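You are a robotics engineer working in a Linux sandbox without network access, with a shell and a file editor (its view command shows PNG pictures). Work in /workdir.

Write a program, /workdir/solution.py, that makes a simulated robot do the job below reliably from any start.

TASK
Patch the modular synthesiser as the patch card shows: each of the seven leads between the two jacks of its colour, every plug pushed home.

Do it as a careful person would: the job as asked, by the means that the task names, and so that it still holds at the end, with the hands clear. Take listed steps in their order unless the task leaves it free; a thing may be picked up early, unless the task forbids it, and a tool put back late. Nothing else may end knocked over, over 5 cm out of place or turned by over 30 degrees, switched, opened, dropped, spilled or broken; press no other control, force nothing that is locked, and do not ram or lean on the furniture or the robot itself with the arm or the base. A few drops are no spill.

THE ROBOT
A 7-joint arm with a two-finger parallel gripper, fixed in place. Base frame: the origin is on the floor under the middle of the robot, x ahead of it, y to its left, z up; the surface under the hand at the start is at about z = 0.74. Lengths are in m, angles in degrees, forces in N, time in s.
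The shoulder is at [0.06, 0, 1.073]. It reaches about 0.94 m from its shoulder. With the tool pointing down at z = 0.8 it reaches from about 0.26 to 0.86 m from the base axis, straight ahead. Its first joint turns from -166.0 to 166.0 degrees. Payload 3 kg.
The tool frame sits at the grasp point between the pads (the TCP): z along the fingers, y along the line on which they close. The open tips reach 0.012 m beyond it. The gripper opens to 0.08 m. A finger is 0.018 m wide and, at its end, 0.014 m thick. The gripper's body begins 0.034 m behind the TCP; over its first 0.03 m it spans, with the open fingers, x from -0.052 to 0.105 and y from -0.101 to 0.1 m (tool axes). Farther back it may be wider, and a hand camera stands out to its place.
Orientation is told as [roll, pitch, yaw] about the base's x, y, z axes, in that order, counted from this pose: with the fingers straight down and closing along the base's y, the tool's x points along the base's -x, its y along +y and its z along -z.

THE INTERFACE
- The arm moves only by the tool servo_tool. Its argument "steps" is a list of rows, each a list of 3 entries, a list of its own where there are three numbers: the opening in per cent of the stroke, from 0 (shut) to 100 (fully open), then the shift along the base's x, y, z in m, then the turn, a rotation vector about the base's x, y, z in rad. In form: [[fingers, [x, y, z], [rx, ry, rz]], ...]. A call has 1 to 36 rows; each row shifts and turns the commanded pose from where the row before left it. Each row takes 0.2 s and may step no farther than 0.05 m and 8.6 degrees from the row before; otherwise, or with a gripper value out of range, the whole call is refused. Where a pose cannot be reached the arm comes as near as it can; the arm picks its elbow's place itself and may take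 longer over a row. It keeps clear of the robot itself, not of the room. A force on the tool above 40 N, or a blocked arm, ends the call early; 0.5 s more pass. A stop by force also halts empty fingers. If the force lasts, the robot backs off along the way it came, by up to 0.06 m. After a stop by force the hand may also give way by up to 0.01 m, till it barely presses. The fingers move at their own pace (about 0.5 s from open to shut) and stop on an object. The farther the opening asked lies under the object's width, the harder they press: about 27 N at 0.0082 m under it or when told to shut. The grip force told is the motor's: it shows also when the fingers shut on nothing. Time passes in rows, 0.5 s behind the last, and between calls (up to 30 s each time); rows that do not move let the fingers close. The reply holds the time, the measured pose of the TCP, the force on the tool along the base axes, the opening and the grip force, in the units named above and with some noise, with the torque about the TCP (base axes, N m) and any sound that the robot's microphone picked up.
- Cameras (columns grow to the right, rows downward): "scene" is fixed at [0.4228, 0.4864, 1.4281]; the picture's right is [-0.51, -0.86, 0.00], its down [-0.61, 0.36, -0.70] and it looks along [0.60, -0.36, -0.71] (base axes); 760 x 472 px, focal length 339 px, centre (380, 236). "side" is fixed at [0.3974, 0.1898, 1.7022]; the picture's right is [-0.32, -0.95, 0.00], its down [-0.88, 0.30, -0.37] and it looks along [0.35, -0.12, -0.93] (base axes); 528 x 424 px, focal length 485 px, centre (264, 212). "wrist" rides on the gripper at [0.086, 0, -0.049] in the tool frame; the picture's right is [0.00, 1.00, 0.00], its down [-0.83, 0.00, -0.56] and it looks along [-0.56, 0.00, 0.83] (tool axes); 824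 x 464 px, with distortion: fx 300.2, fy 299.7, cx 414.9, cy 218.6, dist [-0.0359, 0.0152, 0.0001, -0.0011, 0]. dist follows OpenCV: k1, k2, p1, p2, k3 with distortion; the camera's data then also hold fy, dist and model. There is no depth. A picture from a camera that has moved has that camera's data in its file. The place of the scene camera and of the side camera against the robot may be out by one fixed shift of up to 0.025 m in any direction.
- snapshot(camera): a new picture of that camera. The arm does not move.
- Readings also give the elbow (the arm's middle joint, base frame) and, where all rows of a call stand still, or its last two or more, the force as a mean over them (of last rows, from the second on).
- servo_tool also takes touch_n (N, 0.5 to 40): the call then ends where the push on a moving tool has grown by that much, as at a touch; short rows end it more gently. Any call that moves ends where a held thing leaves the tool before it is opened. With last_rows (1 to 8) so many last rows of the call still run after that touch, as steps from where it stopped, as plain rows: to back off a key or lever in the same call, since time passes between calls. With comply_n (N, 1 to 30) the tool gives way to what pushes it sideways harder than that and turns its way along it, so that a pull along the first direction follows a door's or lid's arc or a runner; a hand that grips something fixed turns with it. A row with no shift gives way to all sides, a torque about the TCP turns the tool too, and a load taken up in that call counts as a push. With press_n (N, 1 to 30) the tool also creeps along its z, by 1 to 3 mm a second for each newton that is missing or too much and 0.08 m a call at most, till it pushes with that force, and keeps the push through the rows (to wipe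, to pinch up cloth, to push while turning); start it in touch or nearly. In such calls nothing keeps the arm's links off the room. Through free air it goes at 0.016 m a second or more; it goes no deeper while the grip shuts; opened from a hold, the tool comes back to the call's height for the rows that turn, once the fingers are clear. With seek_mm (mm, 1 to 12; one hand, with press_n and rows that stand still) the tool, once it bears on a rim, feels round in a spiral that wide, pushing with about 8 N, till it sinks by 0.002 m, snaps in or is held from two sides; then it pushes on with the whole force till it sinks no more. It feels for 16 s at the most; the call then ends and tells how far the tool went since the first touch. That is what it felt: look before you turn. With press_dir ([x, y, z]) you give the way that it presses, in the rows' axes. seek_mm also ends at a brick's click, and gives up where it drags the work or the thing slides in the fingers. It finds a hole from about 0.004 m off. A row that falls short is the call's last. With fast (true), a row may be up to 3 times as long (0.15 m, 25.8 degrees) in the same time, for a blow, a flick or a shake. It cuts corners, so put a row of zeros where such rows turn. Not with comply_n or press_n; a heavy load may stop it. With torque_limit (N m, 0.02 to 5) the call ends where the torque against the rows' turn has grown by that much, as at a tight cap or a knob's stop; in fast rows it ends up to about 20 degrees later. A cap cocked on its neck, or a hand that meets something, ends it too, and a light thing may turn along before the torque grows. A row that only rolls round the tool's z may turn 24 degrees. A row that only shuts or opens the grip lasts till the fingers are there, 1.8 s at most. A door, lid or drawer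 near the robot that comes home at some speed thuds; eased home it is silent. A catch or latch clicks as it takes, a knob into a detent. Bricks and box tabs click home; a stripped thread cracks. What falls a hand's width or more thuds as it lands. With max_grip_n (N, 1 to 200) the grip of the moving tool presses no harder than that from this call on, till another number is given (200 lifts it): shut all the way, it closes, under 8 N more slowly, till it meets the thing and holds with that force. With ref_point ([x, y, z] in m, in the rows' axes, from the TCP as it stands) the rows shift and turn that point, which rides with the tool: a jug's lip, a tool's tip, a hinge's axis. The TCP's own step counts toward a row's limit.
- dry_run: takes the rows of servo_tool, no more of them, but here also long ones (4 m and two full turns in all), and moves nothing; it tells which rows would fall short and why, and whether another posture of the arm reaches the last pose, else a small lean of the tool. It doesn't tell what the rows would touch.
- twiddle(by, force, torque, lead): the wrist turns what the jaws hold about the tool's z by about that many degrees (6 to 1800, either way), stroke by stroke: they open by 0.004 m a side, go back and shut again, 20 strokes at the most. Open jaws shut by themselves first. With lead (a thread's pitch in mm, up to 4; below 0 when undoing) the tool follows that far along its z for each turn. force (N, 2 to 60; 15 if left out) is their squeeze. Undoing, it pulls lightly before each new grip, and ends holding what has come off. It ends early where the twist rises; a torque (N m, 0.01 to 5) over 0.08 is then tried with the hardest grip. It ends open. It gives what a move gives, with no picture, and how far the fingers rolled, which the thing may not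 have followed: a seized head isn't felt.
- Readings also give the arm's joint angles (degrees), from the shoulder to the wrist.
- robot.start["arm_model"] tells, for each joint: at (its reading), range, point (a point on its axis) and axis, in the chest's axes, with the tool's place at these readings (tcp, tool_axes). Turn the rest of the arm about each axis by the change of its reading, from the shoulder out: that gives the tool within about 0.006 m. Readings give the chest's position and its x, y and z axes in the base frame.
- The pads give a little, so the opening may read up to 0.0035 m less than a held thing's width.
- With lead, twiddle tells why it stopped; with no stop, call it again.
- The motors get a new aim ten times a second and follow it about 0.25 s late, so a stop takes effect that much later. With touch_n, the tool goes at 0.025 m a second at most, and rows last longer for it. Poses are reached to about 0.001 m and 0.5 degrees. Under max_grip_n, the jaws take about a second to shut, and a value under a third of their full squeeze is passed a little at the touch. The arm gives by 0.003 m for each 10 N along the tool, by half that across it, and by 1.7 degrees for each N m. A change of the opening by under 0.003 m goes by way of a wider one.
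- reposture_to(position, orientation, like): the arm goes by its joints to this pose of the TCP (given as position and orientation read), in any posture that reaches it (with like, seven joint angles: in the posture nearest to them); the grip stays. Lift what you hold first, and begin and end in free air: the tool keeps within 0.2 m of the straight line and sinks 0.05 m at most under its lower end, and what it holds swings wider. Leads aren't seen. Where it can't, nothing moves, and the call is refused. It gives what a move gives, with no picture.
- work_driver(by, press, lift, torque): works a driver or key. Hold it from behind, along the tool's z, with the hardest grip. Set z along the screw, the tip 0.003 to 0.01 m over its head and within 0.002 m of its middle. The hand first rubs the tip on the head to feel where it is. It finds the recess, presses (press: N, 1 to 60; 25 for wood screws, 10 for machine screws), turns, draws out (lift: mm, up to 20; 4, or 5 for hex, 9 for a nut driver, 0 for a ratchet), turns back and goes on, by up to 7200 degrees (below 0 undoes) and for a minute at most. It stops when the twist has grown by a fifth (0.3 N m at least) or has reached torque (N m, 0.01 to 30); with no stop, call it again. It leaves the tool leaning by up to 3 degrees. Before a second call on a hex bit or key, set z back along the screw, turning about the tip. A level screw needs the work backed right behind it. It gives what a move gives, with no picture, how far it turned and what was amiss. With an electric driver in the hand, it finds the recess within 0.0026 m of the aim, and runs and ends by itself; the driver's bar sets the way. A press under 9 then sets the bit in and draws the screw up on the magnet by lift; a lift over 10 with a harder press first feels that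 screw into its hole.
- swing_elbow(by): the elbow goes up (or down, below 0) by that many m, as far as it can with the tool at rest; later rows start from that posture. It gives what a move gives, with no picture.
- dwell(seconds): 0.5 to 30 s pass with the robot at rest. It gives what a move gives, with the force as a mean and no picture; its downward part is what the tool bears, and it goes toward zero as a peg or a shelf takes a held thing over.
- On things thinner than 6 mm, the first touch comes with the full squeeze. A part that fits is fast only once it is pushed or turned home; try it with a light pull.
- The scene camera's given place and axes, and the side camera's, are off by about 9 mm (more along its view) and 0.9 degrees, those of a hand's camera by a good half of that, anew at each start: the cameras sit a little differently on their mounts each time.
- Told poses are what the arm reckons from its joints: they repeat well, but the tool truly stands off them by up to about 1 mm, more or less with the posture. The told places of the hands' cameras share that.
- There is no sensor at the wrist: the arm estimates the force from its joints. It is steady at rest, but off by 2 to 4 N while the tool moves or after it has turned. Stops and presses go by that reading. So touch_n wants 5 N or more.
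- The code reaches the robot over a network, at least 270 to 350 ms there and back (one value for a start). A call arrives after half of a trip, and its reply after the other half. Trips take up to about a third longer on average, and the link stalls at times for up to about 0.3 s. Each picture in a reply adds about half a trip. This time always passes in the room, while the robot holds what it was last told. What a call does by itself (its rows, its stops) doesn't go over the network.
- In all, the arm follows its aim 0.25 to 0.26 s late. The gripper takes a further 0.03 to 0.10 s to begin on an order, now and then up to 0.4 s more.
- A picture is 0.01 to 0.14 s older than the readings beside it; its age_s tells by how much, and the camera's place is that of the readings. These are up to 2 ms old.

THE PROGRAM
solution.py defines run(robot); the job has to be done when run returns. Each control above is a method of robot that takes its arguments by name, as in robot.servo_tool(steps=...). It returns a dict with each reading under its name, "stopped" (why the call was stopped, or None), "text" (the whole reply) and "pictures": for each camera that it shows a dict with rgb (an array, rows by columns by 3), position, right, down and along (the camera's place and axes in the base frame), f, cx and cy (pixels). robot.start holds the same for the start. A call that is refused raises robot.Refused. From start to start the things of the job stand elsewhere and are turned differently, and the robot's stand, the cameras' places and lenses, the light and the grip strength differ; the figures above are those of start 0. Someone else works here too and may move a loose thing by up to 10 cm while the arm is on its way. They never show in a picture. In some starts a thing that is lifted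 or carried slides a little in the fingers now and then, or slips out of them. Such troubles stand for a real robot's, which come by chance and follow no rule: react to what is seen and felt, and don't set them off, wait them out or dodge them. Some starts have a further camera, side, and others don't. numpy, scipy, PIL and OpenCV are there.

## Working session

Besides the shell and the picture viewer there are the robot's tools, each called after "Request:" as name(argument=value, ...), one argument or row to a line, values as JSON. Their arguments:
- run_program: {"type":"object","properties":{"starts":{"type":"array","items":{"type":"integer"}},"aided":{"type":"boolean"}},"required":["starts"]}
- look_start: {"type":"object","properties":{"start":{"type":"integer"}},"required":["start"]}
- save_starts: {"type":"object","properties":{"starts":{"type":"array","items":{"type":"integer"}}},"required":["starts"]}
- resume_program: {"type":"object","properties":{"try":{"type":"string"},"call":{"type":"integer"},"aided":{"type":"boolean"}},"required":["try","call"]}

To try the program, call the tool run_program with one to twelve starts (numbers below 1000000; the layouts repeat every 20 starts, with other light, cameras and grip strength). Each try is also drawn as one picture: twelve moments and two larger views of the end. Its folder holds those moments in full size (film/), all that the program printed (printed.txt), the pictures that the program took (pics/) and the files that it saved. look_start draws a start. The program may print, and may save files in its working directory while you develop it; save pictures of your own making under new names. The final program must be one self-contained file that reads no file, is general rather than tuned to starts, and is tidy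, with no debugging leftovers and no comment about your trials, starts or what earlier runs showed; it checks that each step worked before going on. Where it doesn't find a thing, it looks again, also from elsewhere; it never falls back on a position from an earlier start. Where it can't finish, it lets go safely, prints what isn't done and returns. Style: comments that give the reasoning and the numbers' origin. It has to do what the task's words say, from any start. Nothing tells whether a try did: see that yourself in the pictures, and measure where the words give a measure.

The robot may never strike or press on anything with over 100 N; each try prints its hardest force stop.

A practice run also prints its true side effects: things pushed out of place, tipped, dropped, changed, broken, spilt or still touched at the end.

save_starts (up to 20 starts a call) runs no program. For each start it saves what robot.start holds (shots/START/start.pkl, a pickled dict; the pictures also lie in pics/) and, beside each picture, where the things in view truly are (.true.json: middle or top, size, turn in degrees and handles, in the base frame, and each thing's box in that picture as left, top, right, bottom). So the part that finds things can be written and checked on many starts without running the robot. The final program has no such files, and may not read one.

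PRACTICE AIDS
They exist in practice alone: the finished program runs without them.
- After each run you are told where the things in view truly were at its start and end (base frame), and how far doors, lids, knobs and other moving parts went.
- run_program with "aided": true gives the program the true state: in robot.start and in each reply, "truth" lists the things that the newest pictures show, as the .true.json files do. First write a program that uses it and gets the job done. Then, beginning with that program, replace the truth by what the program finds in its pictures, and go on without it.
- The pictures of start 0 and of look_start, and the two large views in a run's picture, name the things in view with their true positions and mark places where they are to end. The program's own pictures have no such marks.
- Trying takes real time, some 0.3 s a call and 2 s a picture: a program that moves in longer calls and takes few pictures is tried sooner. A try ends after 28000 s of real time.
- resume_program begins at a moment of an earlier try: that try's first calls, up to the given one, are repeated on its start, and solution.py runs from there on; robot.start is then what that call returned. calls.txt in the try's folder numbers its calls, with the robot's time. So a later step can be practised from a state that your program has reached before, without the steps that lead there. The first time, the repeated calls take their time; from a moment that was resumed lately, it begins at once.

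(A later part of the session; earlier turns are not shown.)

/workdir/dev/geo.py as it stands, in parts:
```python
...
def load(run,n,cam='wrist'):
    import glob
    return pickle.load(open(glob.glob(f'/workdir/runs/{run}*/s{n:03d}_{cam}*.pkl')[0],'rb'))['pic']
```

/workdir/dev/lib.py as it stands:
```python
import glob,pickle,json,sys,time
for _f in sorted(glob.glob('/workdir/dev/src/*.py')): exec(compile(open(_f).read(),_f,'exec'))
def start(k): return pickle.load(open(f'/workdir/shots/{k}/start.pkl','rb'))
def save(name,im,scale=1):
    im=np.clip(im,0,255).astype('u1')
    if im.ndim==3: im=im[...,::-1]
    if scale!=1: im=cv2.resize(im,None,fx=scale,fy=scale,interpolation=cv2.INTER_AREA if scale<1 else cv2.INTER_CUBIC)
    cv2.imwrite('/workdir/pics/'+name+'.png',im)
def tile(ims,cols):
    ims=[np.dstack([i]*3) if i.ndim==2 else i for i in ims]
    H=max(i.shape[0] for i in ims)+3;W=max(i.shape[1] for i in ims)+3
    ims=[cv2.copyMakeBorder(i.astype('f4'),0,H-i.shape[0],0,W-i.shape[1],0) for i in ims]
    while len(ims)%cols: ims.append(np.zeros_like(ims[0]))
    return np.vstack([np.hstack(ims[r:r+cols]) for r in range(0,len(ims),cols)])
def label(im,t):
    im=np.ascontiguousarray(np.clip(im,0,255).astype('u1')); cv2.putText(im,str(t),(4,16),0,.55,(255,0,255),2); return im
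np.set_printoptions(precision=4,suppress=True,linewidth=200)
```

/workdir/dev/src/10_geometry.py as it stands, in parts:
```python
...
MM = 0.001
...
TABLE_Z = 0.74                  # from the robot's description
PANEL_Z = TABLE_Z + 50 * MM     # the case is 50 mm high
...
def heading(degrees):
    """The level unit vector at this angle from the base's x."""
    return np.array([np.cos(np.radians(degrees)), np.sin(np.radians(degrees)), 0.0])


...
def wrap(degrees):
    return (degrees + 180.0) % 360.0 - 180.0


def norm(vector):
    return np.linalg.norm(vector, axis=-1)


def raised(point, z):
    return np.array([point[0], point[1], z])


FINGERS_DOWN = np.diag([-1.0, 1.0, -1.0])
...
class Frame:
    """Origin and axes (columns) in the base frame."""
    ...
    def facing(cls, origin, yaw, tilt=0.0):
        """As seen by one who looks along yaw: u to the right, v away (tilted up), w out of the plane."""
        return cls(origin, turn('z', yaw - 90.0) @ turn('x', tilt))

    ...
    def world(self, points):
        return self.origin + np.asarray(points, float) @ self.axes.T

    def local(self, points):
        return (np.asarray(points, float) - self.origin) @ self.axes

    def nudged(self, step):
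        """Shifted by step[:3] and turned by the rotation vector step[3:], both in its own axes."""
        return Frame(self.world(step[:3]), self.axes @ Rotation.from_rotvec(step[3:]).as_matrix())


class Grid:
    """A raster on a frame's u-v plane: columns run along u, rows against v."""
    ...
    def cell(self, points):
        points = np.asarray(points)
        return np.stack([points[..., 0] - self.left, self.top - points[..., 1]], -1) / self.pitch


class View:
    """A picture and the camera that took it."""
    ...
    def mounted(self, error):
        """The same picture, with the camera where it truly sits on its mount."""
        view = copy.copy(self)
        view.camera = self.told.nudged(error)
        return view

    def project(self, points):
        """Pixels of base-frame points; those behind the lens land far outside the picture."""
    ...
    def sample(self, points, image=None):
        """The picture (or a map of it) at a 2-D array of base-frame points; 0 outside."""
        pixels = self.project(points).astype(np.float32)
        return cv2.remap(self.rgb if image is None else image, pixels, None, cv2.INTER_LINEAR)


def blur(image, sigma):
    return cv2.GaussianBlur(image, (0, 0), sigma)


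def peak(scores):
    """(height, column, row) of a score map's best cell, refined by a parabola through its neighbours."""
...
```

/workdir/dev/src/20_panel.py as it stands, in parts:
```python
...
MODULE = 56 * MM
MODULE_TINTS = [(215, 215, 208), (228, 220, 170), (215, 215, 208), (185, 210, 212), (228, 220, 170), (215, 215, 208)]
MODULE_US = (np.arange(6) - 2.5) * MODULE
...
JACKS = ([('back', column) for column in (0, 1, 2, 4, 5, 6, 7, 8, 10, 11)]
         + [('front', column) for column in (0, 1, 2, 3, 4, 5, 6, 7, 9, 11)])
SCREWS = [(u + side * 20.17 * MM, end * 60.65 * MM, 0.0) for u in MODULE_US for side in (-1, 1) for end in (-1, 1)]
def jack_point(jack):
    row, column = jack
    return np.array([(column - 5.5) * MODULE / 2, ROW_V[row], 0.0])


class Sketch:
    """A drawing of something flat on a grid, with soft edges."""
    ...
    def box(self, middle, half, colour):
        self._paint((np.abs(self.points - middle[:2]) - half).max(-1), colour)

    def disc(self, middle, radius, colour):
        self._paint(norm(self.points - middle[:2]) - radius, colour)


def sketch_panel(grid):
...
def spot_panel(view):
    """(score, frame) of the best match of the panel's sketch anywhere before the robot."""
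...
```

View /workdir/pics/a.png

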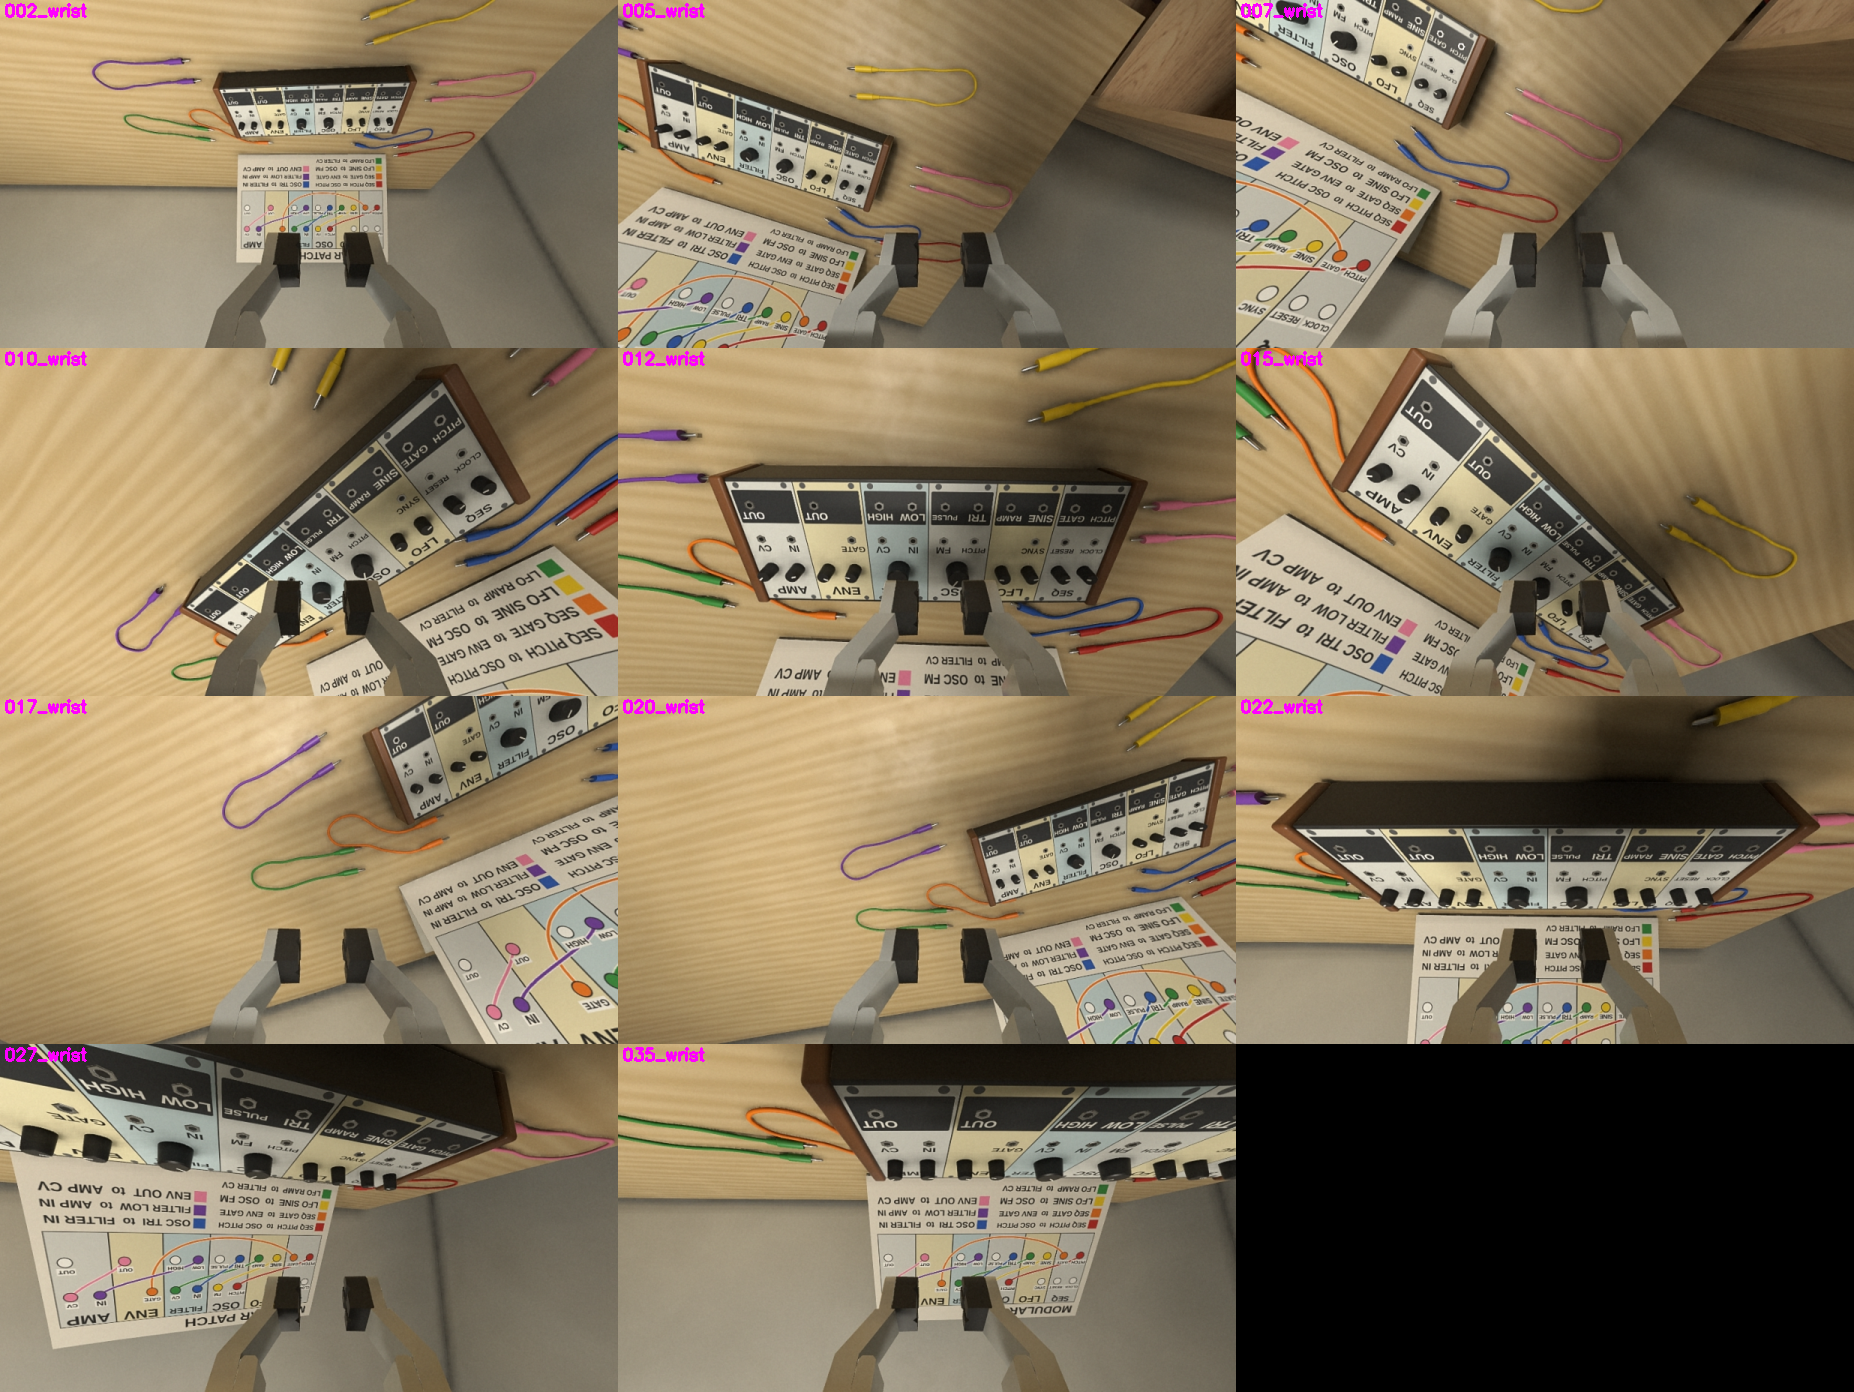

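View /workdir/pics/b.png

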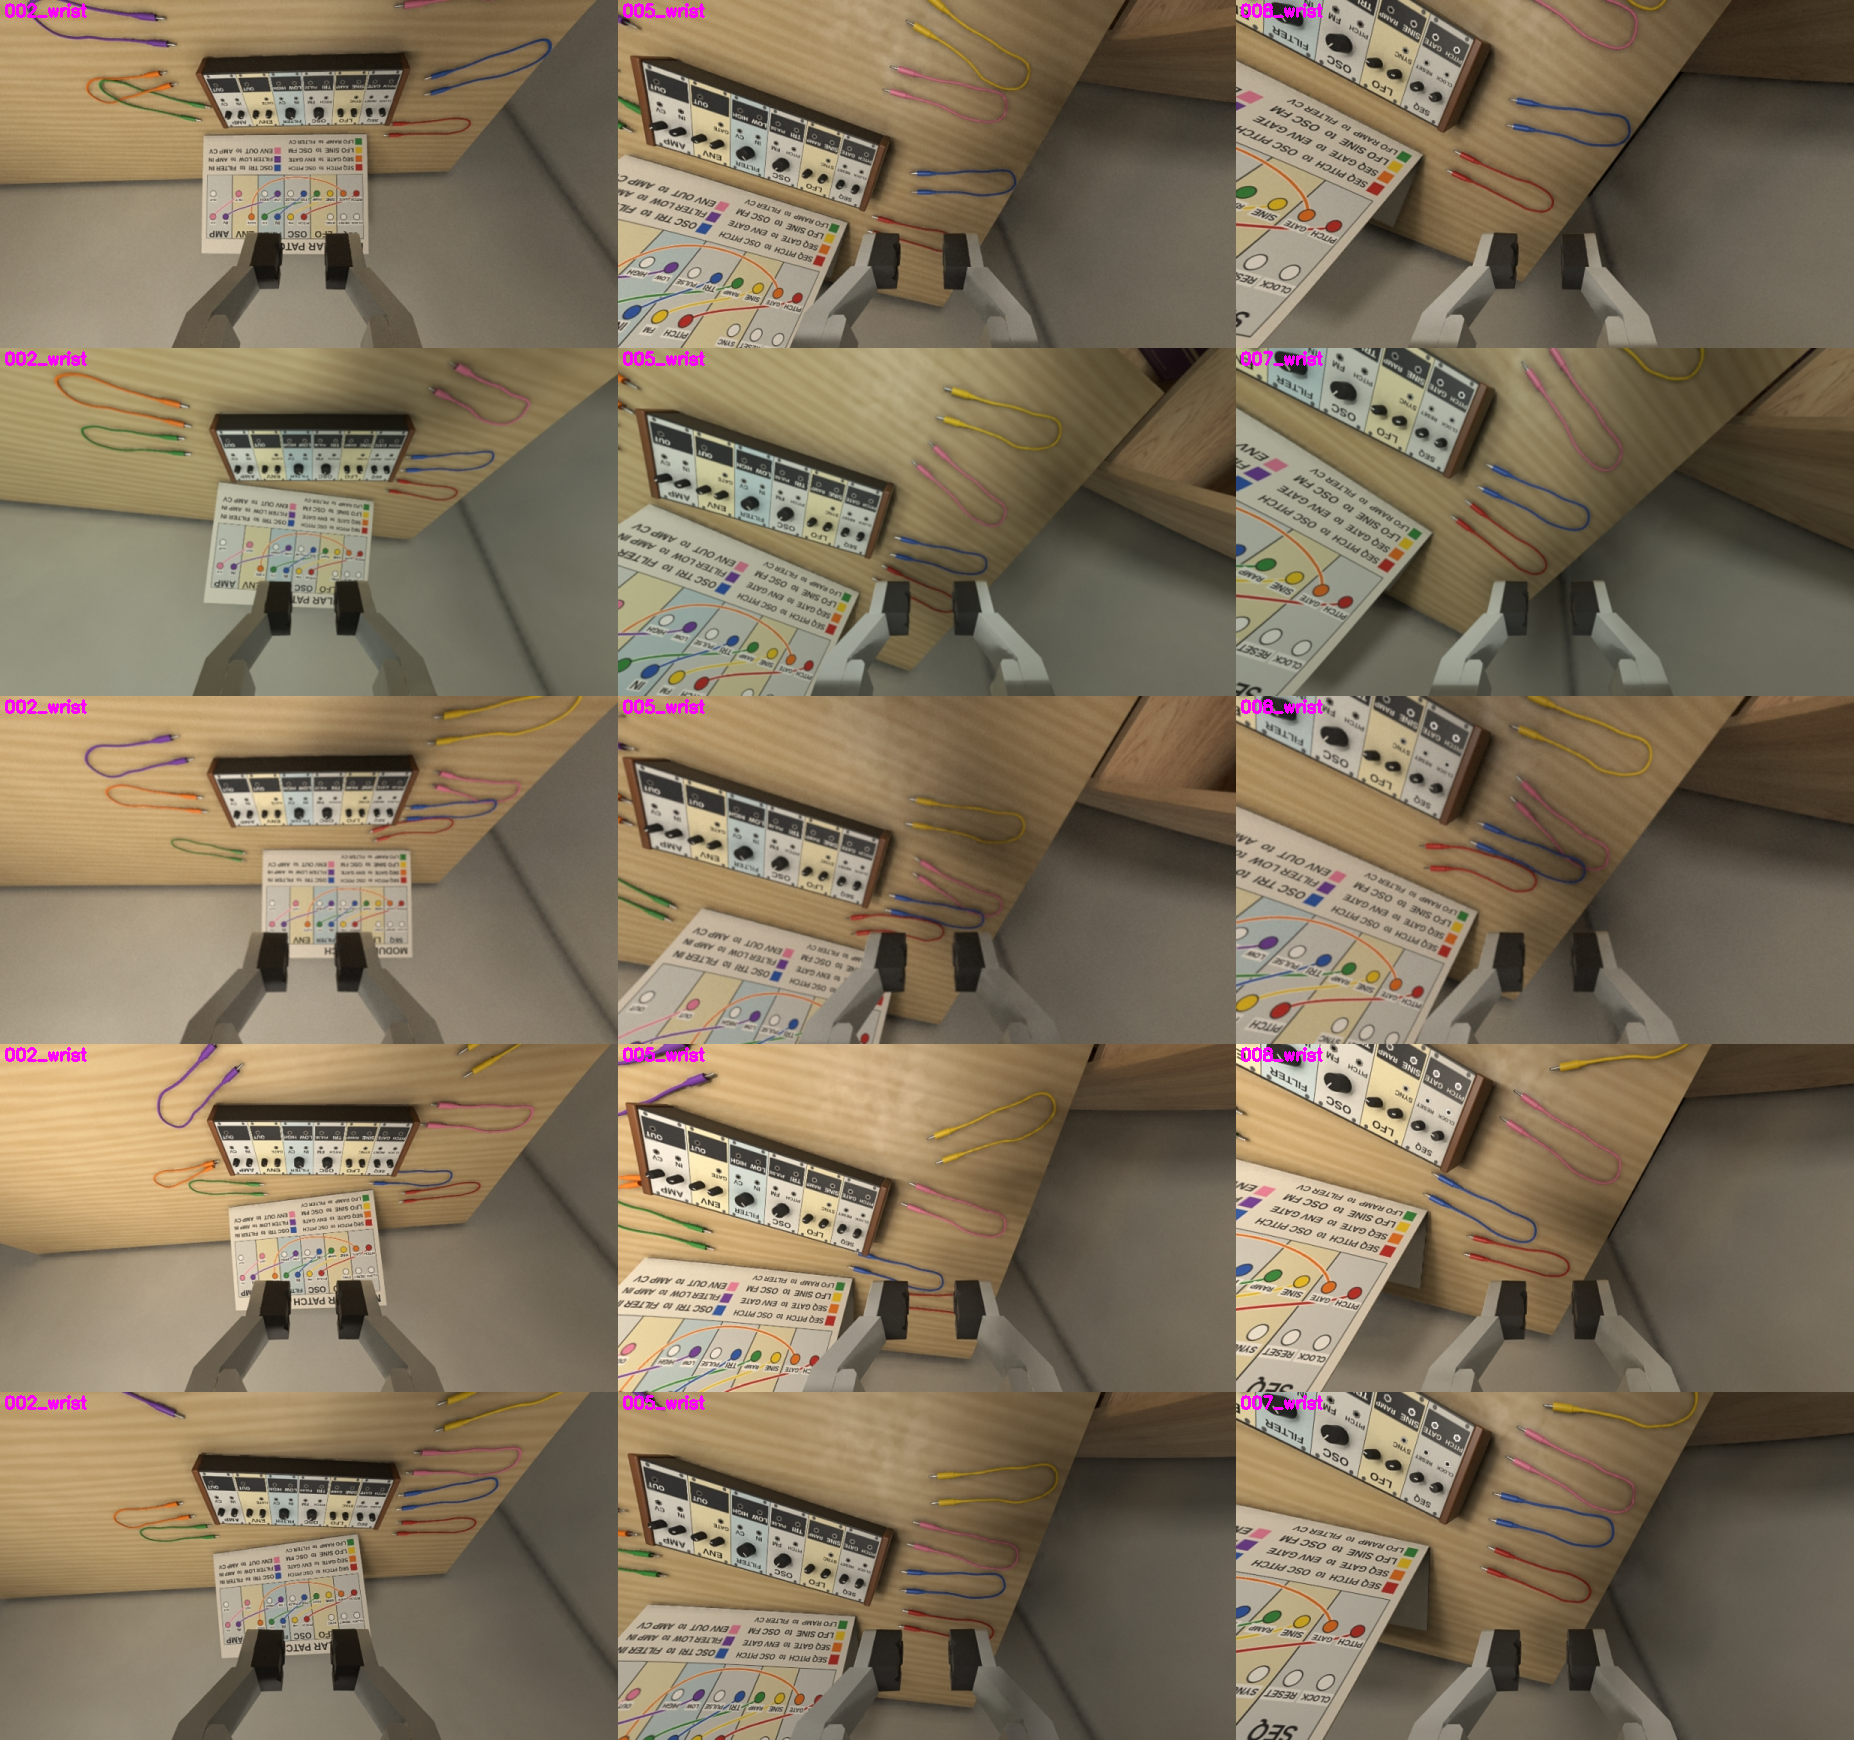

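```bash
cd /workdir; cat >> dev/src/20_panel.py <<'E'


# Flat, sharply printed spots, each with the half size of the patch that is matched:
# the screws, the rear corners of neighbouring output boxes, and the jacks.
LANDMARKS = ([(screw, (5 * MM, 5 * MM)) for screw in SCREWS]
             + [((u, -25.7 * MM, 0.0), (7 * MM, 3.5 * MM)) for u in MODULE_US[1:] - MODULE / 2]
             + [(jack_point(jack), (5 * MM, 5 * MM)) for jack in JACKS])
FINE_GRID = Grid((-0.2, 0.2), (-0.095, 0.095), 0.5 * MM)
FINE_SKETCH = blur(sketch_panel(FINE_GRID)[..., 1], 1.2)


def find_landmarks(view, panel, reach):
    """Panel points and the pixels that show them, when the panel's frame is right to within reach."""
    image = view.sample(panel.world(FINE_GRID.points()))[..., 1]
    radius, near = round(reach / FINE_GRID.pitch), 6
    margin = radius + near
    maps = []
    for point, half in LANDMARKS:
        column, row = np.rint(FINE_GRID.cell(point)).astype(int)
        wide, high = np.rint(np.array(half) / FINE_GRID.pitch).astype(int)
        patch = FINE_SKETCH[row - high:row + high + 1, column - wide:column + wide + 1]
        around = image[row - high - margin:row + high + margin + 1, column - wide - margin:column + wide + margin + 1]
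        maps.append(cv2.matchTemplate(around, patch, cv2.TM_CCOEFF_NORMED))
    # The shift that most landmarks agree on rules out look-alikes; each is then sought near that shift.
    agreement = blur(sum(cv2.dilate(np.clip(scores - 0.3, 0, 1), np.ones((7, 7))) for scores in maps), 1.5)
    left, top = np.rint(peak(agreement[near:-near, near:-near])[1:]).astype(int)
    points, found = [], []
    for (point, _), scores in zip(LANDMARKS, maps):
        score, column, row = peak(scores[top:top + 2 * near + 1, left:left + 2 * near + 1])
        if score > 0.7 and 0 < column < 2 * near and 0 < row < 2 * near:
            points.append(point)
            found.append(point + FINE_GRID.pitch * np.array([left + column - margin, margin - top - row, 0]))
    return np.reshape(points, (-1, 3)), view.project(panel.world(np.reshape(found, (-1, 3))))


PIXEL_NOISE = 0.35
POSE_SPREAD = np.repeat([1 * MM, np.radians(1.0)], 3)       # units of a 6-vector of shift and turn


def calibrate(views, panel):
    """Fits the panel's frame and the camera's error on its mount to pictures from varied attitudes.

    Returns the frame, the error and the number of landmarks that fit in each picture.
    """
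    mount_spread = np.repeat([8.0, 0.7], 3) * POSE_SPREAD   # the mount is off by about 5 mm and 0.5 degrees
    arm_spread = np.repeat([0.5, 0.08], 3) * POSE_SPREAD    # the arm's own error differs with its posture
    level_spread = np.array([50, 50, 0.7, 0.1, 0.1, 10]) * POSE_SPREAD
    start = Frame.facing(raised(panel.origin, PANEL_Z), panel.yaw)
    values = np.zeros((2 + len(views), 6))

    def placed(values):
        frame, mount = start.nudged(values[0] * level_spread), values[1] * mount_spread
        return frame, mount, [view.mounted(mount + own * arm_spread) for view, own in zip(views, values[2:])]

    def misses(values):
        frame, _, cameras = placed(values.reshape(-1, 6))
        return [(camera.project(frame.world(points)) - pixels) / PIXEL_NOISE
                for camera, (points, pixels) in zip(cameras, matches)]

    def residuals(values):
        return np.concatenate([softened(miss).ravel() for miss in misses(values)] + [values])

    for reach in (20 * MM, 12 * MM, 2 * MM):
        panel, mount, cameras = placed(values)
        matches = [find_landmarks(camera, panel, reach) for camera in cameras]
        values = least_squares(residuals, values.ravel(), x_scale='jac', max_nfev=25).x.reshape(-1, 6)
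    panel, mount, _ = placed(values)
    return panel, mount, [int((norm(miss) < 3).sum()) for miss in misses(values)]


def softened(miss):
    """Residuals that grow only as a root beyond the noise, so that a false match weighs little."""
    return miss / (1 + (miss ** 2).sum(-1, keepdims=True) / 2) ** 0.3


def refind_panel(view, panel):
    """The panel's frame as this one picture shows it, or None.

    It takes up the arm's error in the present posture, which a fixed frame would not.
    """
    spread = np.array([5, 5, 2, 0.12, 0.12, 0.3]) * POSE_SPREAD
    values = np.zeros(6)

    def misses(values):
        return (view.project(panel.nudged(values * spread).world(points)) - pixels) / PIXEL_NOISE

    for reach in (8 * MM, 1 * MM):
        points, pixels = find_landmarks(view, panel.nudged(values * spread), reach)
        values = least_squares(lambda x: np.append(softened(misses(x)), x), values, x_scale='jac').x
    return panel.nudged(values * spread) if (norm(misses(values)) < 4).sum() >= 6 else None
E
cat >> dev/lib.py <<'E'
def shots(run):
    return [pickle.load(open(f,'rb')) for f in sorted(glob.glob(f'/workdir/runs/{run}/s[0-9]*_wrist.pkl'),key=lambda f:int(f.split('/s')[-1].split('_')[0]))]
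def shot(run,n,cam='wrist'): return pickle.load(open(f'/workdir/runs/{run}/s{n:03d}_{cam}.pkl','rb'))
def toolof(r): return Frame(r['position'],Rotation.from_euler('xyz', r['orientation'], degrees=True).as_matrix()@FINGERS_DOWN)
E
cat > dev/t4.py <<'E'
exec(open('/workdir/dev/lib.py').read())
out={}
for k in (1,2,7,10,16,19):
    S=shots(f'008_start{k}'); V=[View(s['pic']) for s in S]
    sc,P=spot_panel(V[0]); t=time.time()
    P1,m,n=calibrate([V[i] for i in (0,3,4,5,8)],P)
    print(k,P1.origin,round(P1.yaw,2),m*1000,n,'%.1f'%(time.time()-t)); out[k]=(P1.origin,P1.axes,m)
    P2,m2,n=calibrate(V,P)
    print(' ',P2.origin,round(P2.yaw,2),m2*1000,n)
    for v in V[8:]:
        Q=refind_panel(v.mounted(m),P1)
        print('     ',None if Q is None else (P1.local(Q.world(jack_point(('back',6))))-jack_point(('back',6)))*1000,len(find_landmarks(v.mounted(m),P1,2*MM)[0]))
pickle.dump(out,open('/workdir/dev/cal8.pkl','wb'))
E
python3 dev/t4.py
```

```text
1 [ 0.7204 -0.0719  0.7902] -2.11 [  4.0824   0.3602  -3.4382 -10.2235  -3.6497  -6.1912] [49, 44, 46, 45, 46] 1.7
  [ 0.7205 -0.0717  0.7907] -2.08 [  4.1603   0.5349  -3.7724 -10.5108  -3.5929  -6.4561] [49, 49, 23, 44, 46, 45, 21, 49, 46, 31, 25]
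      [-0.3832  0.0424  0.1809] 46
      [-0.6375  0.4344  0.1403] 32
      [-0.8707  0.5477  0.9112] 25
2 [ 0.663  -0.0866  0.7903] 11.06 [-1.2516 -0.0329 -6.301  -3.0027  6.3589 -1.0021] [48, 45, 45, 44, 46] 1.6
  [ 0.663  -0.0867  0.7908] 11.08 [-1.4297  0.1337 -6.8379 -3.2804  6.5449 -0.9856] [48, 49, 23, 45, 45, 44, 21, 49, 45, 29, 23]
      [-0.2119  0.1744  0.0986] 46
      [-0.2898  0.4195  0.601 ] 30
      [-0.1772  0.8661  0.5189] 24
7 [0.67   0.0223 0.7905] 3.76 [-3.5324 -0.3931 -5.7361 -0.979  -8.636   8.1548] [49, 42, 45, 44, 48] 1.8
  [0.6698 0.022  0.7902] 3.81 [-3.9205 -0.4601 -5.7368 -0.9637 -8.2734  7.486 ] [49, 49, 23, 42, 45, 44, 21, 49, 47, 31, 22]
      [-0.1242  0.1192  0.3641] 48
      [-0.1032 -0.6881 -0.459 ] 32
      [-0.028  -0.0241 -0.206 ] 23
10 [ 0.5008 -0.3428  0.7903] -44.77 [-0.4408  1.0173  2.3398 -5.3469  3.6462 -0.8365] [42, 43, 45, 45, 46] 1.8
  [ 0.5007 -0.3426  0.7907] -44.85 [-0.1438  1.115   1.8438 -5.1552  2.8486  0.3826] [42, 49, 21, 43, 45, 45, 21, 49, 46, 33, 23]
      [-0.254   0.3603  0.1316] 46
      [-0.0331  0.6499  0.501 ] 33
      [-0.1933  0.3323  0.6209] 24
16 [ 0.4039 -0.4486  0.7906] -55.14 [-0.0943  0.8674  0.4974  1.517  -2.3246  1.3921] [49, 45, 46, 44, 48] 1.5
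  [ 0.4033 -0.4488  0.791 ] -55.06 [-0.6534  1.0224  0.0068  1.3121 -2.3388  0.2835] [49, 49, 21, 45, 46, 44, 20, 49, 47, 31, 27]
      [0.3622 0.3943 0.1788] 48
      [0.9712 0.1543 0.1673] 31
      [1.2825 1.0227 0.3703] 28
19 [ 0.6083 -0.0831  0.7903] -9.63 [1.0435 1.8476 4.5585 0.0367 9.8702 2.076 ] [49, 43, 46, 45, 48] 1.8
  [ 0.6081 -0.0831  0.791 ] -9.52 [ 0.6968  2.0446  3.8629 -0.1175 11.1209  0.4696] [49, 49, 23, 43, 46, 45, 20, 49, 48, 32, 22]
      [0.0565 0.2235 0.0716] 48
      [-0.6259  0.5491  0.3085] 32
      [-0.4089  1.0577  0.6415] 22
```

```bash
cd /workdir; cat > dev/t5.py <<'E'
exec(open('/workdir/dev/lib.py').read())
from scipy.optimize import minimize
cal=pickle.load(open('/workdir/dev/cal8.pkl','rb'))
ims=[]
for k in (7,1,10):
    S=shots(f'008_start{k}'); P=Frame(*cal[k][:2]); V=[View(s['pic']).mounted(cal[k][2]) for s in S]
    g=Grid((-.12,.12),(0.03,.14),2*MM); pts=g.points()
    def fr(x): return Frame.facing(raised(P.world([0,x[0],0]),TABLE_Z),P.yaw+x[1]*100,x[2]*100)
    def cost(x):
        F=fr(x); I=[blur(V[i].sample(F.world(pts))[...,1],1.) for i in (0,1,7,9)]
        c=0
        for a in I[1:]:
            m=(a>1); 
            if m.sum()>500: c+=np.corrcoef((a-blur(a,4))[m],(I[0]-blur(I[0],4))[m])[0,1]
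        return -c
    x=min(((d,y,.70) for d in np.arange(.07,.25,.004) for y in np.arange(-.15,.15,.02)),key=cost)
    r=minimize(cost,x,method='Nelder-Mead',options=dict(initial_simplex=np.array(x)+np.r_[np.zeros((1,3)),np.diag([.003,.02,.03])]))
    print(k,r.x,r.fun); F=fr(r.x)
    G=Grid((-.22,.22),(-.01,.30),.5*MM)
    if k==7:
      for i in (0,9):
        im=np.ascontiguousarray(V[i].sample(F.world(G.points())))
        for u in range(-22,23,2): c=int(G.cell([u*.01,0])[0]); cv2.line(im,(c,0),(c,10),(0,0,255)); cv2.putText(im,str(u),(c-8,22),0,.35,(0,0,255))
        for u in range(0,30): c=int(G.cell([0,u*.01])[1]); cv2.line(im,(0,c),(10,c),(0,0,255)); cv2.putText(im,str(u),(12,c+4),0,.35,(0,0,255))
        ims.append(im)
    else: ims.append(V[0].sample(F.world(G.points())))
save('a',tile(ims,2))
E
python3 dev/t5.py
```

```text
7 [ 0.2035 -0.0215  0.6213] -2.6438590551778764
1 [ 0.1417 -0.0041  0.5911] -2.900473508506286
10 [ 0.2144 -0.0135  0.6027] -2.9233748714858923
```

View /workdir/pics/a.png

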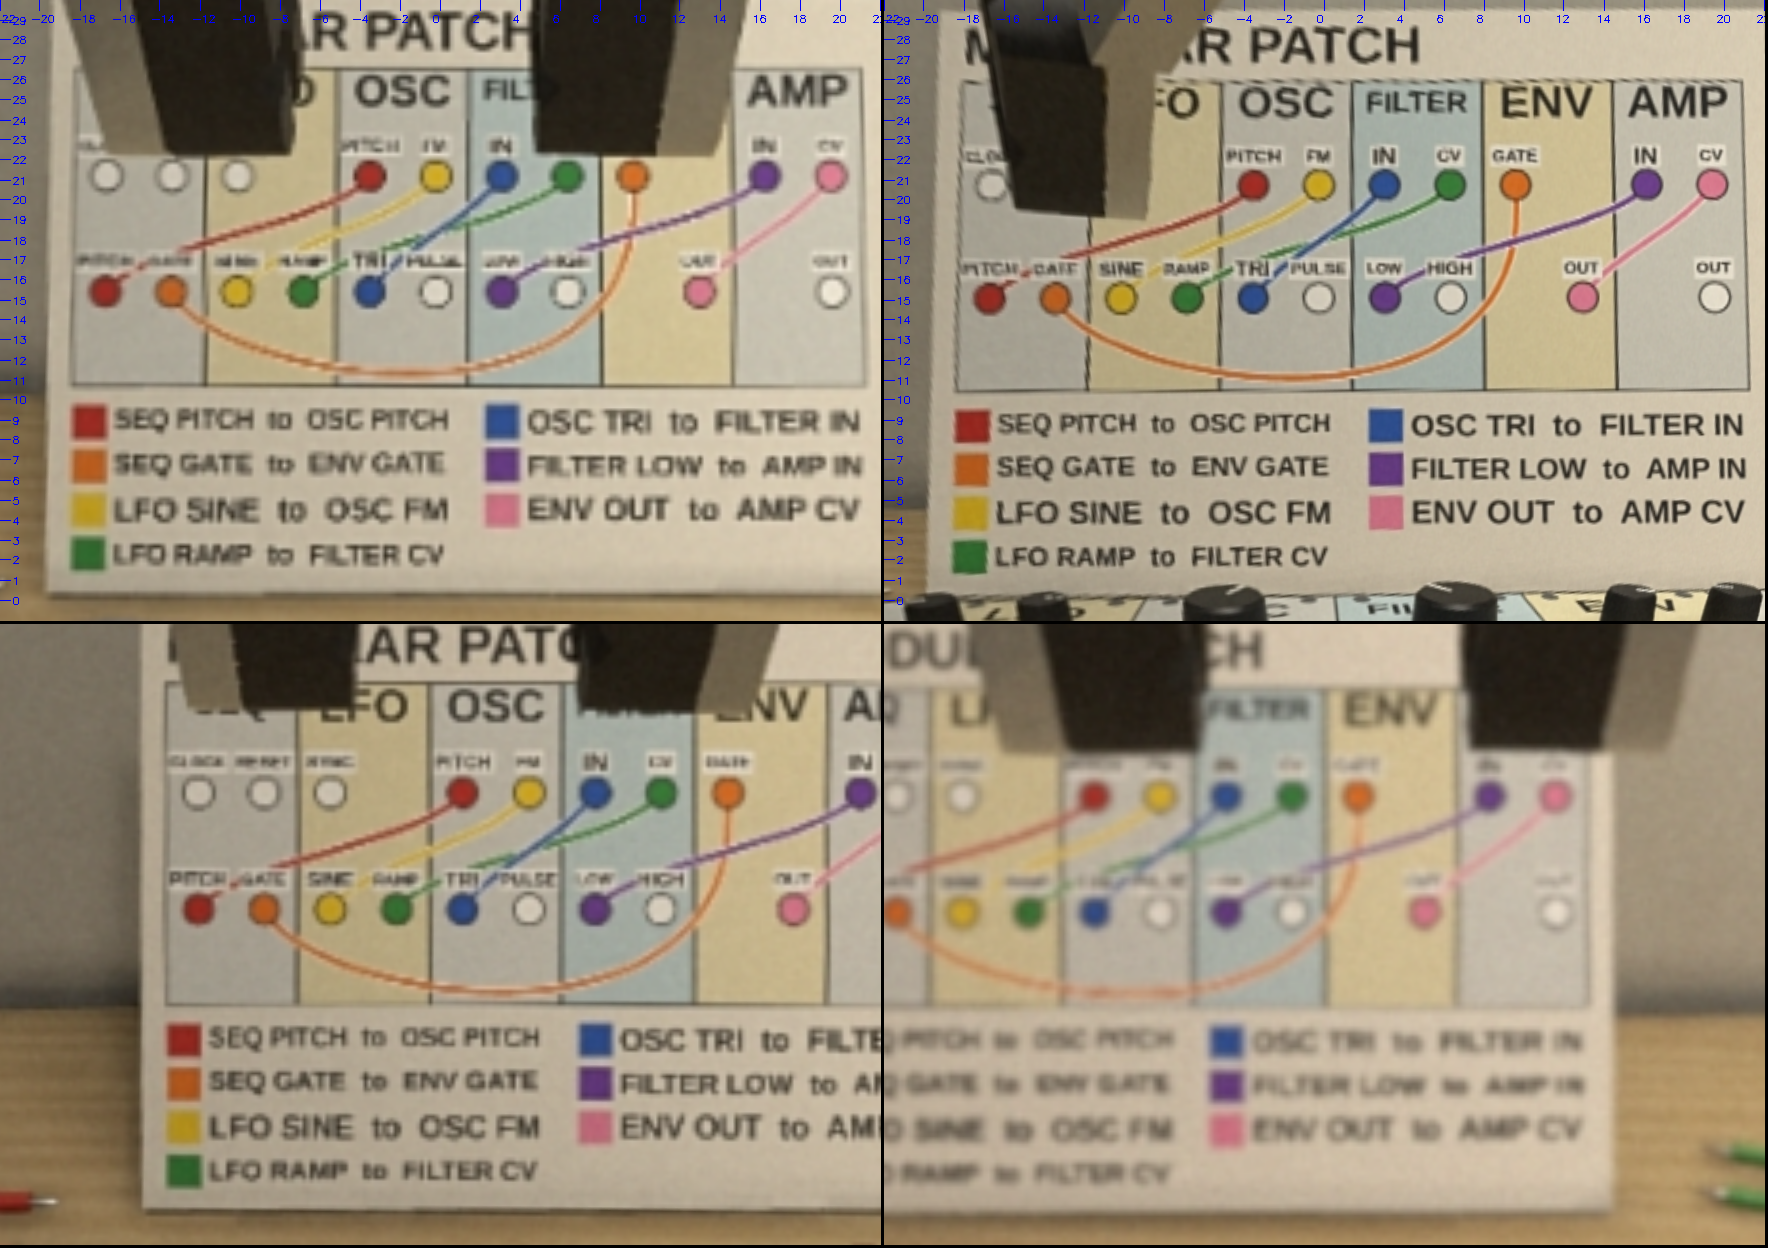

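```bash
cd /workdir; cat > dev/src/30_card.py <<'E'


# ---------------------------------------------------------------- the patch card
# An A3 sheet that stands at 60 degrees.  Its frame has the origin in the middle of the
# lower edge and v up the sheet.  It shows the modules as stripes and each jack as a dot.

CARD_SIZE = np.array([420, 297]) * MM
CARD_TILT = 60.0
CARD_STRIPE = 66 * MM
CARD_ROW_V = {'back': 209 * MM, 'front': 151 * MM}


def dot_point(jack):
    row, column = jack
    return np.array([(column - 5.5) * CARD_STRIPE / 2, CARD_ROW_V[row], 0.0])


def sketch_card(grid):
    """What any patch card shows; the dots' colours are left open."""
    sketch = Sketch(grid, (235, 232, 222))
    for number, tint in enumerate(MODULE_TINTS):
        middle = ((number - 2.5) * CARD_STRIPE, 185 * MM)
        sketch.box(middle, (33.5 * MM, 81 * MM), 110)
        sketch.box(middle, (32.5 * MM, 80 * MM), 0.95 * np.array(tint))
    for jack in JACKS:
        sketch.disc(dot_point(jack), 8 * MM, 140)
    for entry in range(7):                      # the legend: a swatch and a line of text for each lead
        u, v = (-190 + 206 * (entry // 4)) * MM, (86 - 22 * (entry % 4)) * MM
        sketch.box((u, v), 8.5 * MM, 120)
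        sketch.box((u + 96 * MM, v), (82 * MM, 4.5 * MM), 180)
    return sketch.image


def spot_card(view, panel):
    """(score, frame) of the best match of the card's sketch behind the synthesiser."""
    soft = blur(view.rgb, 0.7)

    def search(middle, pitch, slide, yaws, distances):
        v_range = (0.03, 0.225)                 # the synthesiser may hide the foot, the fingers the top
        pattern = blur(sketch_card(Grid((-0.204, 0.204), v_range, pitch)), 0.8)
        points = Grid((-0.204 - slide, 0.204 + slide), v_range, pitch).points()
        best = (-1.0, None)
        for yaw in middle.yaw + yaws:
            for distance in distances:
                plane = Frame.facing(middle.origin + distance * heading(yaw), yaw, CARD_TILT)
                scores = cv2.matchTemplate(view.sample(plane.world(points), soft), pattern, cv2.TM_CCOEFF_NORMED)
                score, column, _ = peak(scores)
                if score > best[0]:
                    best = (score, Frame(plane.world([column * pitch - slide, 0, 0]), plane.axes))
        return best

    behind = Frame.facing(raised(panel.origin, TABLE_Z), panel.yaw)
    _, card = search(behind, 6 * MM, 0.21, np.arange(-30, 31, 3), np.arange(0.07, 0.34, 0.009))
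    return search(card, 3 * MM, 0.012, np.arange(-3, 4), np.arange(-8, 9, 2) * MM)
E
cat > dev/t6.py <<'E'
exec(open('/workdir/dev/lib.py').read())
cal=pickle.load(open('/workdir/dev/cal8.pkl','rb'))
ims=[];D={}
def chroma(rgb): l=np.log(rgb+4); return np.stack([l[...,0]-l[...,1],l[...,2]-l[...,1]],-1)
for k in cal:
    S=shots(f'008_start{k}'); P=Frame(*cal[k][:2]); V=[View(s['pic']).mounted(cal[k][2]) for s in S]
    t=time.time(); sc,C=spot_card(V[0],P); print(k,round(sc,2),P.local(C.origin),round(wrap(C.yaw-P.yaw),1),'%.1f'%(time.time()-t))
    G=Grid((-.22,.22),(-.01,.30),1*MM); im=V[0].sample(C.world(G.points())); ims.append(.7*im+.3*sketch_card(G))
    pts=np.array([[(u+d,-18*MM,0) for u in MODULE_US[[0,2,5]] for d in (-.02,-.01,0,.01,.02)]])
    W=np.array([np.median(v.sample(P.world(pts))[0],0) for v in (V[0],V[1],V[4],V[7],V[8])]); print('  white',W.round(0).tolist(),chroma(W).round(2).tolist())
    w=W[2]/W[2].mean()
    for j,c in {('front',0):'red',('front',1):'orange',('front',2):'yellow',('front',3):'green',('front',4):'blue',('front',6):'purple',('front',9):'pink',('front',5):'white'}.items():
        D.setdefault('dot '+c,[]).append(chroma(V[0].sample(C.world(dot_point(j))[None,None])[0,0]/w))
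    for s,v in list(zip(S,V))[1:8]:
        for t in s['truth']:
            if 'plug' in t['name'] and norm(t['centre']-v.camera.origin)<.45:
                px=v.project(t['centre'])
                if 0<px[0]<820 and 0<px[1]<300:
                    D.setdefault(t['name'].split()[0],[]).append(chroma(v.sample(np.array(t['centre'])[None,None])[0,0]/w))
        x=v.sample(P.world(Grid((-.1,.1),(-.25,-.09),.01).points()-[0,0,.05])).reshape(-1,3); x=x[x.min(1)>5]
        D.setdefault('wood',[]).extend(chroma(x/w))
for c,x in D.items(): print('%-12s'%c,len(x),np.percentile(x,[5,25,50,75,95],axis=0).T.round(2).tolist())
save('a',tile(ims,3))
E
python3 dev/t6.py
```

```text
1 0.52 [ 0.0627  0.1531 -0.05  ] 0.0 1.8
  white [[183.0, 176.0, 160.0], [196.0, 188.0, 172.0], [126.0, 120.0, 106.0], [178.0, 171.0, 157.0], [169.0, 162.0, 147.0]] [[0.03999999910593033, -0.09000000357627869], [0.03999999910593033, -0.09000000357627869], [0.05000000074505806, -0.11999999731779099], [0.03999999910593033, -0.09000000357627869], [0.03999999910593033, -0.09000000357627869]]
2 0.58 [ 0.0317  0.1682 -0.0501] -11.0 1.8
  white [[156.0, 160.0, 146.0], [184.0, 190.0, 175.0], [129.0, 131.0, 118.0], [134.0, 138.0, 123.0], [136.0, 139.0, 124.0]] [[-0.029999999329447746, -0.09000000357627869], [-0.029999999329447746, -0.07999999821186066], [-0.019999999552965164, -0.10999999940395355], [-0.029999999329447746, -0.10999999940395355], [-0.019999999552965164, -0.10999999940395355]]
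7 0.51 [ 0.0145  0.2091 -0.0506] -2.0 1.9
  white [[206.0, 201.0, 185.0], [203.0, 198.0, 181.0], [120.0, 116.0, 103.0], [186.0, 182.0, 166.0], [176.0, 171.0, 156.0]] [[0.029999999329447746, -0.07999999821186066], [0.019999999552965164, -0.09000000357627869], [0.029999999329447746, -0.10999999940395355], [0.019999999552965164, -0.09000000357627869], [0.029999999329447746, -0.09000000357627869]]
10 0.58 [-0.0658  0.2269 -0.0502] -1.0 1.7
  white [[205.0, 195.0, 181.0], [196.0, 187.0, 171.0], [111.0, 103.0, 91.0], [182.0, 173.0, 159.0], [181.0, 172.0, 157.0]] [[0.05000000074505806, -0.07000000029802322], [0.05000000074505806, -0.09000000357627869], [0.07000000029802322, -0.11999999731779099], [0.05000000074505806, -0.07999999821186066], [0.05000000074505806, -0.09000000357627869]]
16 0.54 [ 0.0456  0.2244 -0.0504] 12.0 2.0
  white [[223.0, 212.0, 193.0], [229.0, 219.0, 198.0], [124.0, 116.0, 100.0], [206.0, 196.0, 176.0], [199.0, 189.0, 170.0]] [[0.05000000074505806, -0.09000000357627869], [0.03999999910593033, -0.10000000149011612], [0.05999999865889549, -0.15000000596046448], [0.05000000074505806, -0.10000000149011612], [0.05000000074505806, -0.10999999940395355]]
19 0.57 [ 0.0476  0.2023 -0.0501] 15.0 1.8
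  white [[195.0, 187.0, 171.0], [189.0, 182.0, 167.0], [128.0, 121.0, 108.0], [182.0, 175.0, 160.0], [167.0, 160.0, 146.0]] [[0.03999999910593033, -0.09000000357627869], [0.03999999910593033, -0.09000000357627869], [0.05999999865889549, -0.10999999940395355], [0.03999999910593033, -0.09000000357627869], [0.03999999910593033, -0.09000000357627869]]
dot red      6 [[0.97, 1.03, 1.05, 1.1, 1.14], [-0.08, -0.08, -0.07, -0.06, -0.06]]
dot orange   6 [[0.57, 0.58, 0.59, 0.61, 0.61], [-0.85, -0.8, -0.76, -0.74, -0.66]]
dot yellow   6 [[0.14, 0.14, 0.15, 0.15, 0.15], [-1.35, -1.28, -1.22, -1.17, -1.08]]
dot green    6 [[-0.75, -0.73, -0.71, -0.7, -0.65], [-0.65, -0.63, -0.61, -0.6, -0.58]]
dot blue     6 [[-0.51, -0.47, -0.47, -0.45, -0.42], [0.65, 0.66, 0.66, 0.67, 0.68]]
dot purple   6 [[0.43, 0.44, 0.46, 0.46, 0.48], [0.8, 0.82, 0.84, 0.85, 0.86]]
dot pink     6 [[0.47, 0.48, 0.5, 0.51, 0.52], [0.24, 0.24, 0.24, 0.25, 0.26]]
dot white    6 [[-0.01, -0.01, -0.0, 0.0, 0.0], [0.02, 0.03, 0.03, 0.04, 0.06]]
blue         32 [[-0.5, -0.44, -0.34, -0.26, -0.22], [0.48, 0.52, 0.58, 0.65, 0.67]]
pink         37 [[0.44, 0.48, 0.53, 0.58, 0.6], [0.21, 0.23, 0.24, 0.25, 0.26]]
yellow       32 [[0.13, 0.15, 0.16, 0.18, 0.21], [-1.68, -1.57, -1.08, -0.89, -0.81]]
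wood         8047 [[0.09, 0.11, 0.12, 0.13, 0.15], [-0.26, -0.24, -0.22, -0.19, -0.15]]
red          19 [[0.7, 0.83, 0.97, 1.15, 1.26], [-0.16, -0.11, -0.05, -0.02, 0.01]]
green        21 [[-0.76, -0.68, -0.56, -0.5, -0.49], [-0.66, -0.58, -0.5, -0.42, -0.39]]
orange       9 [[0.5, 0.52, 0.54, 0.59, 0.59], [-1.02, -0.77, -0.54, -0.49, -0.46]]
```

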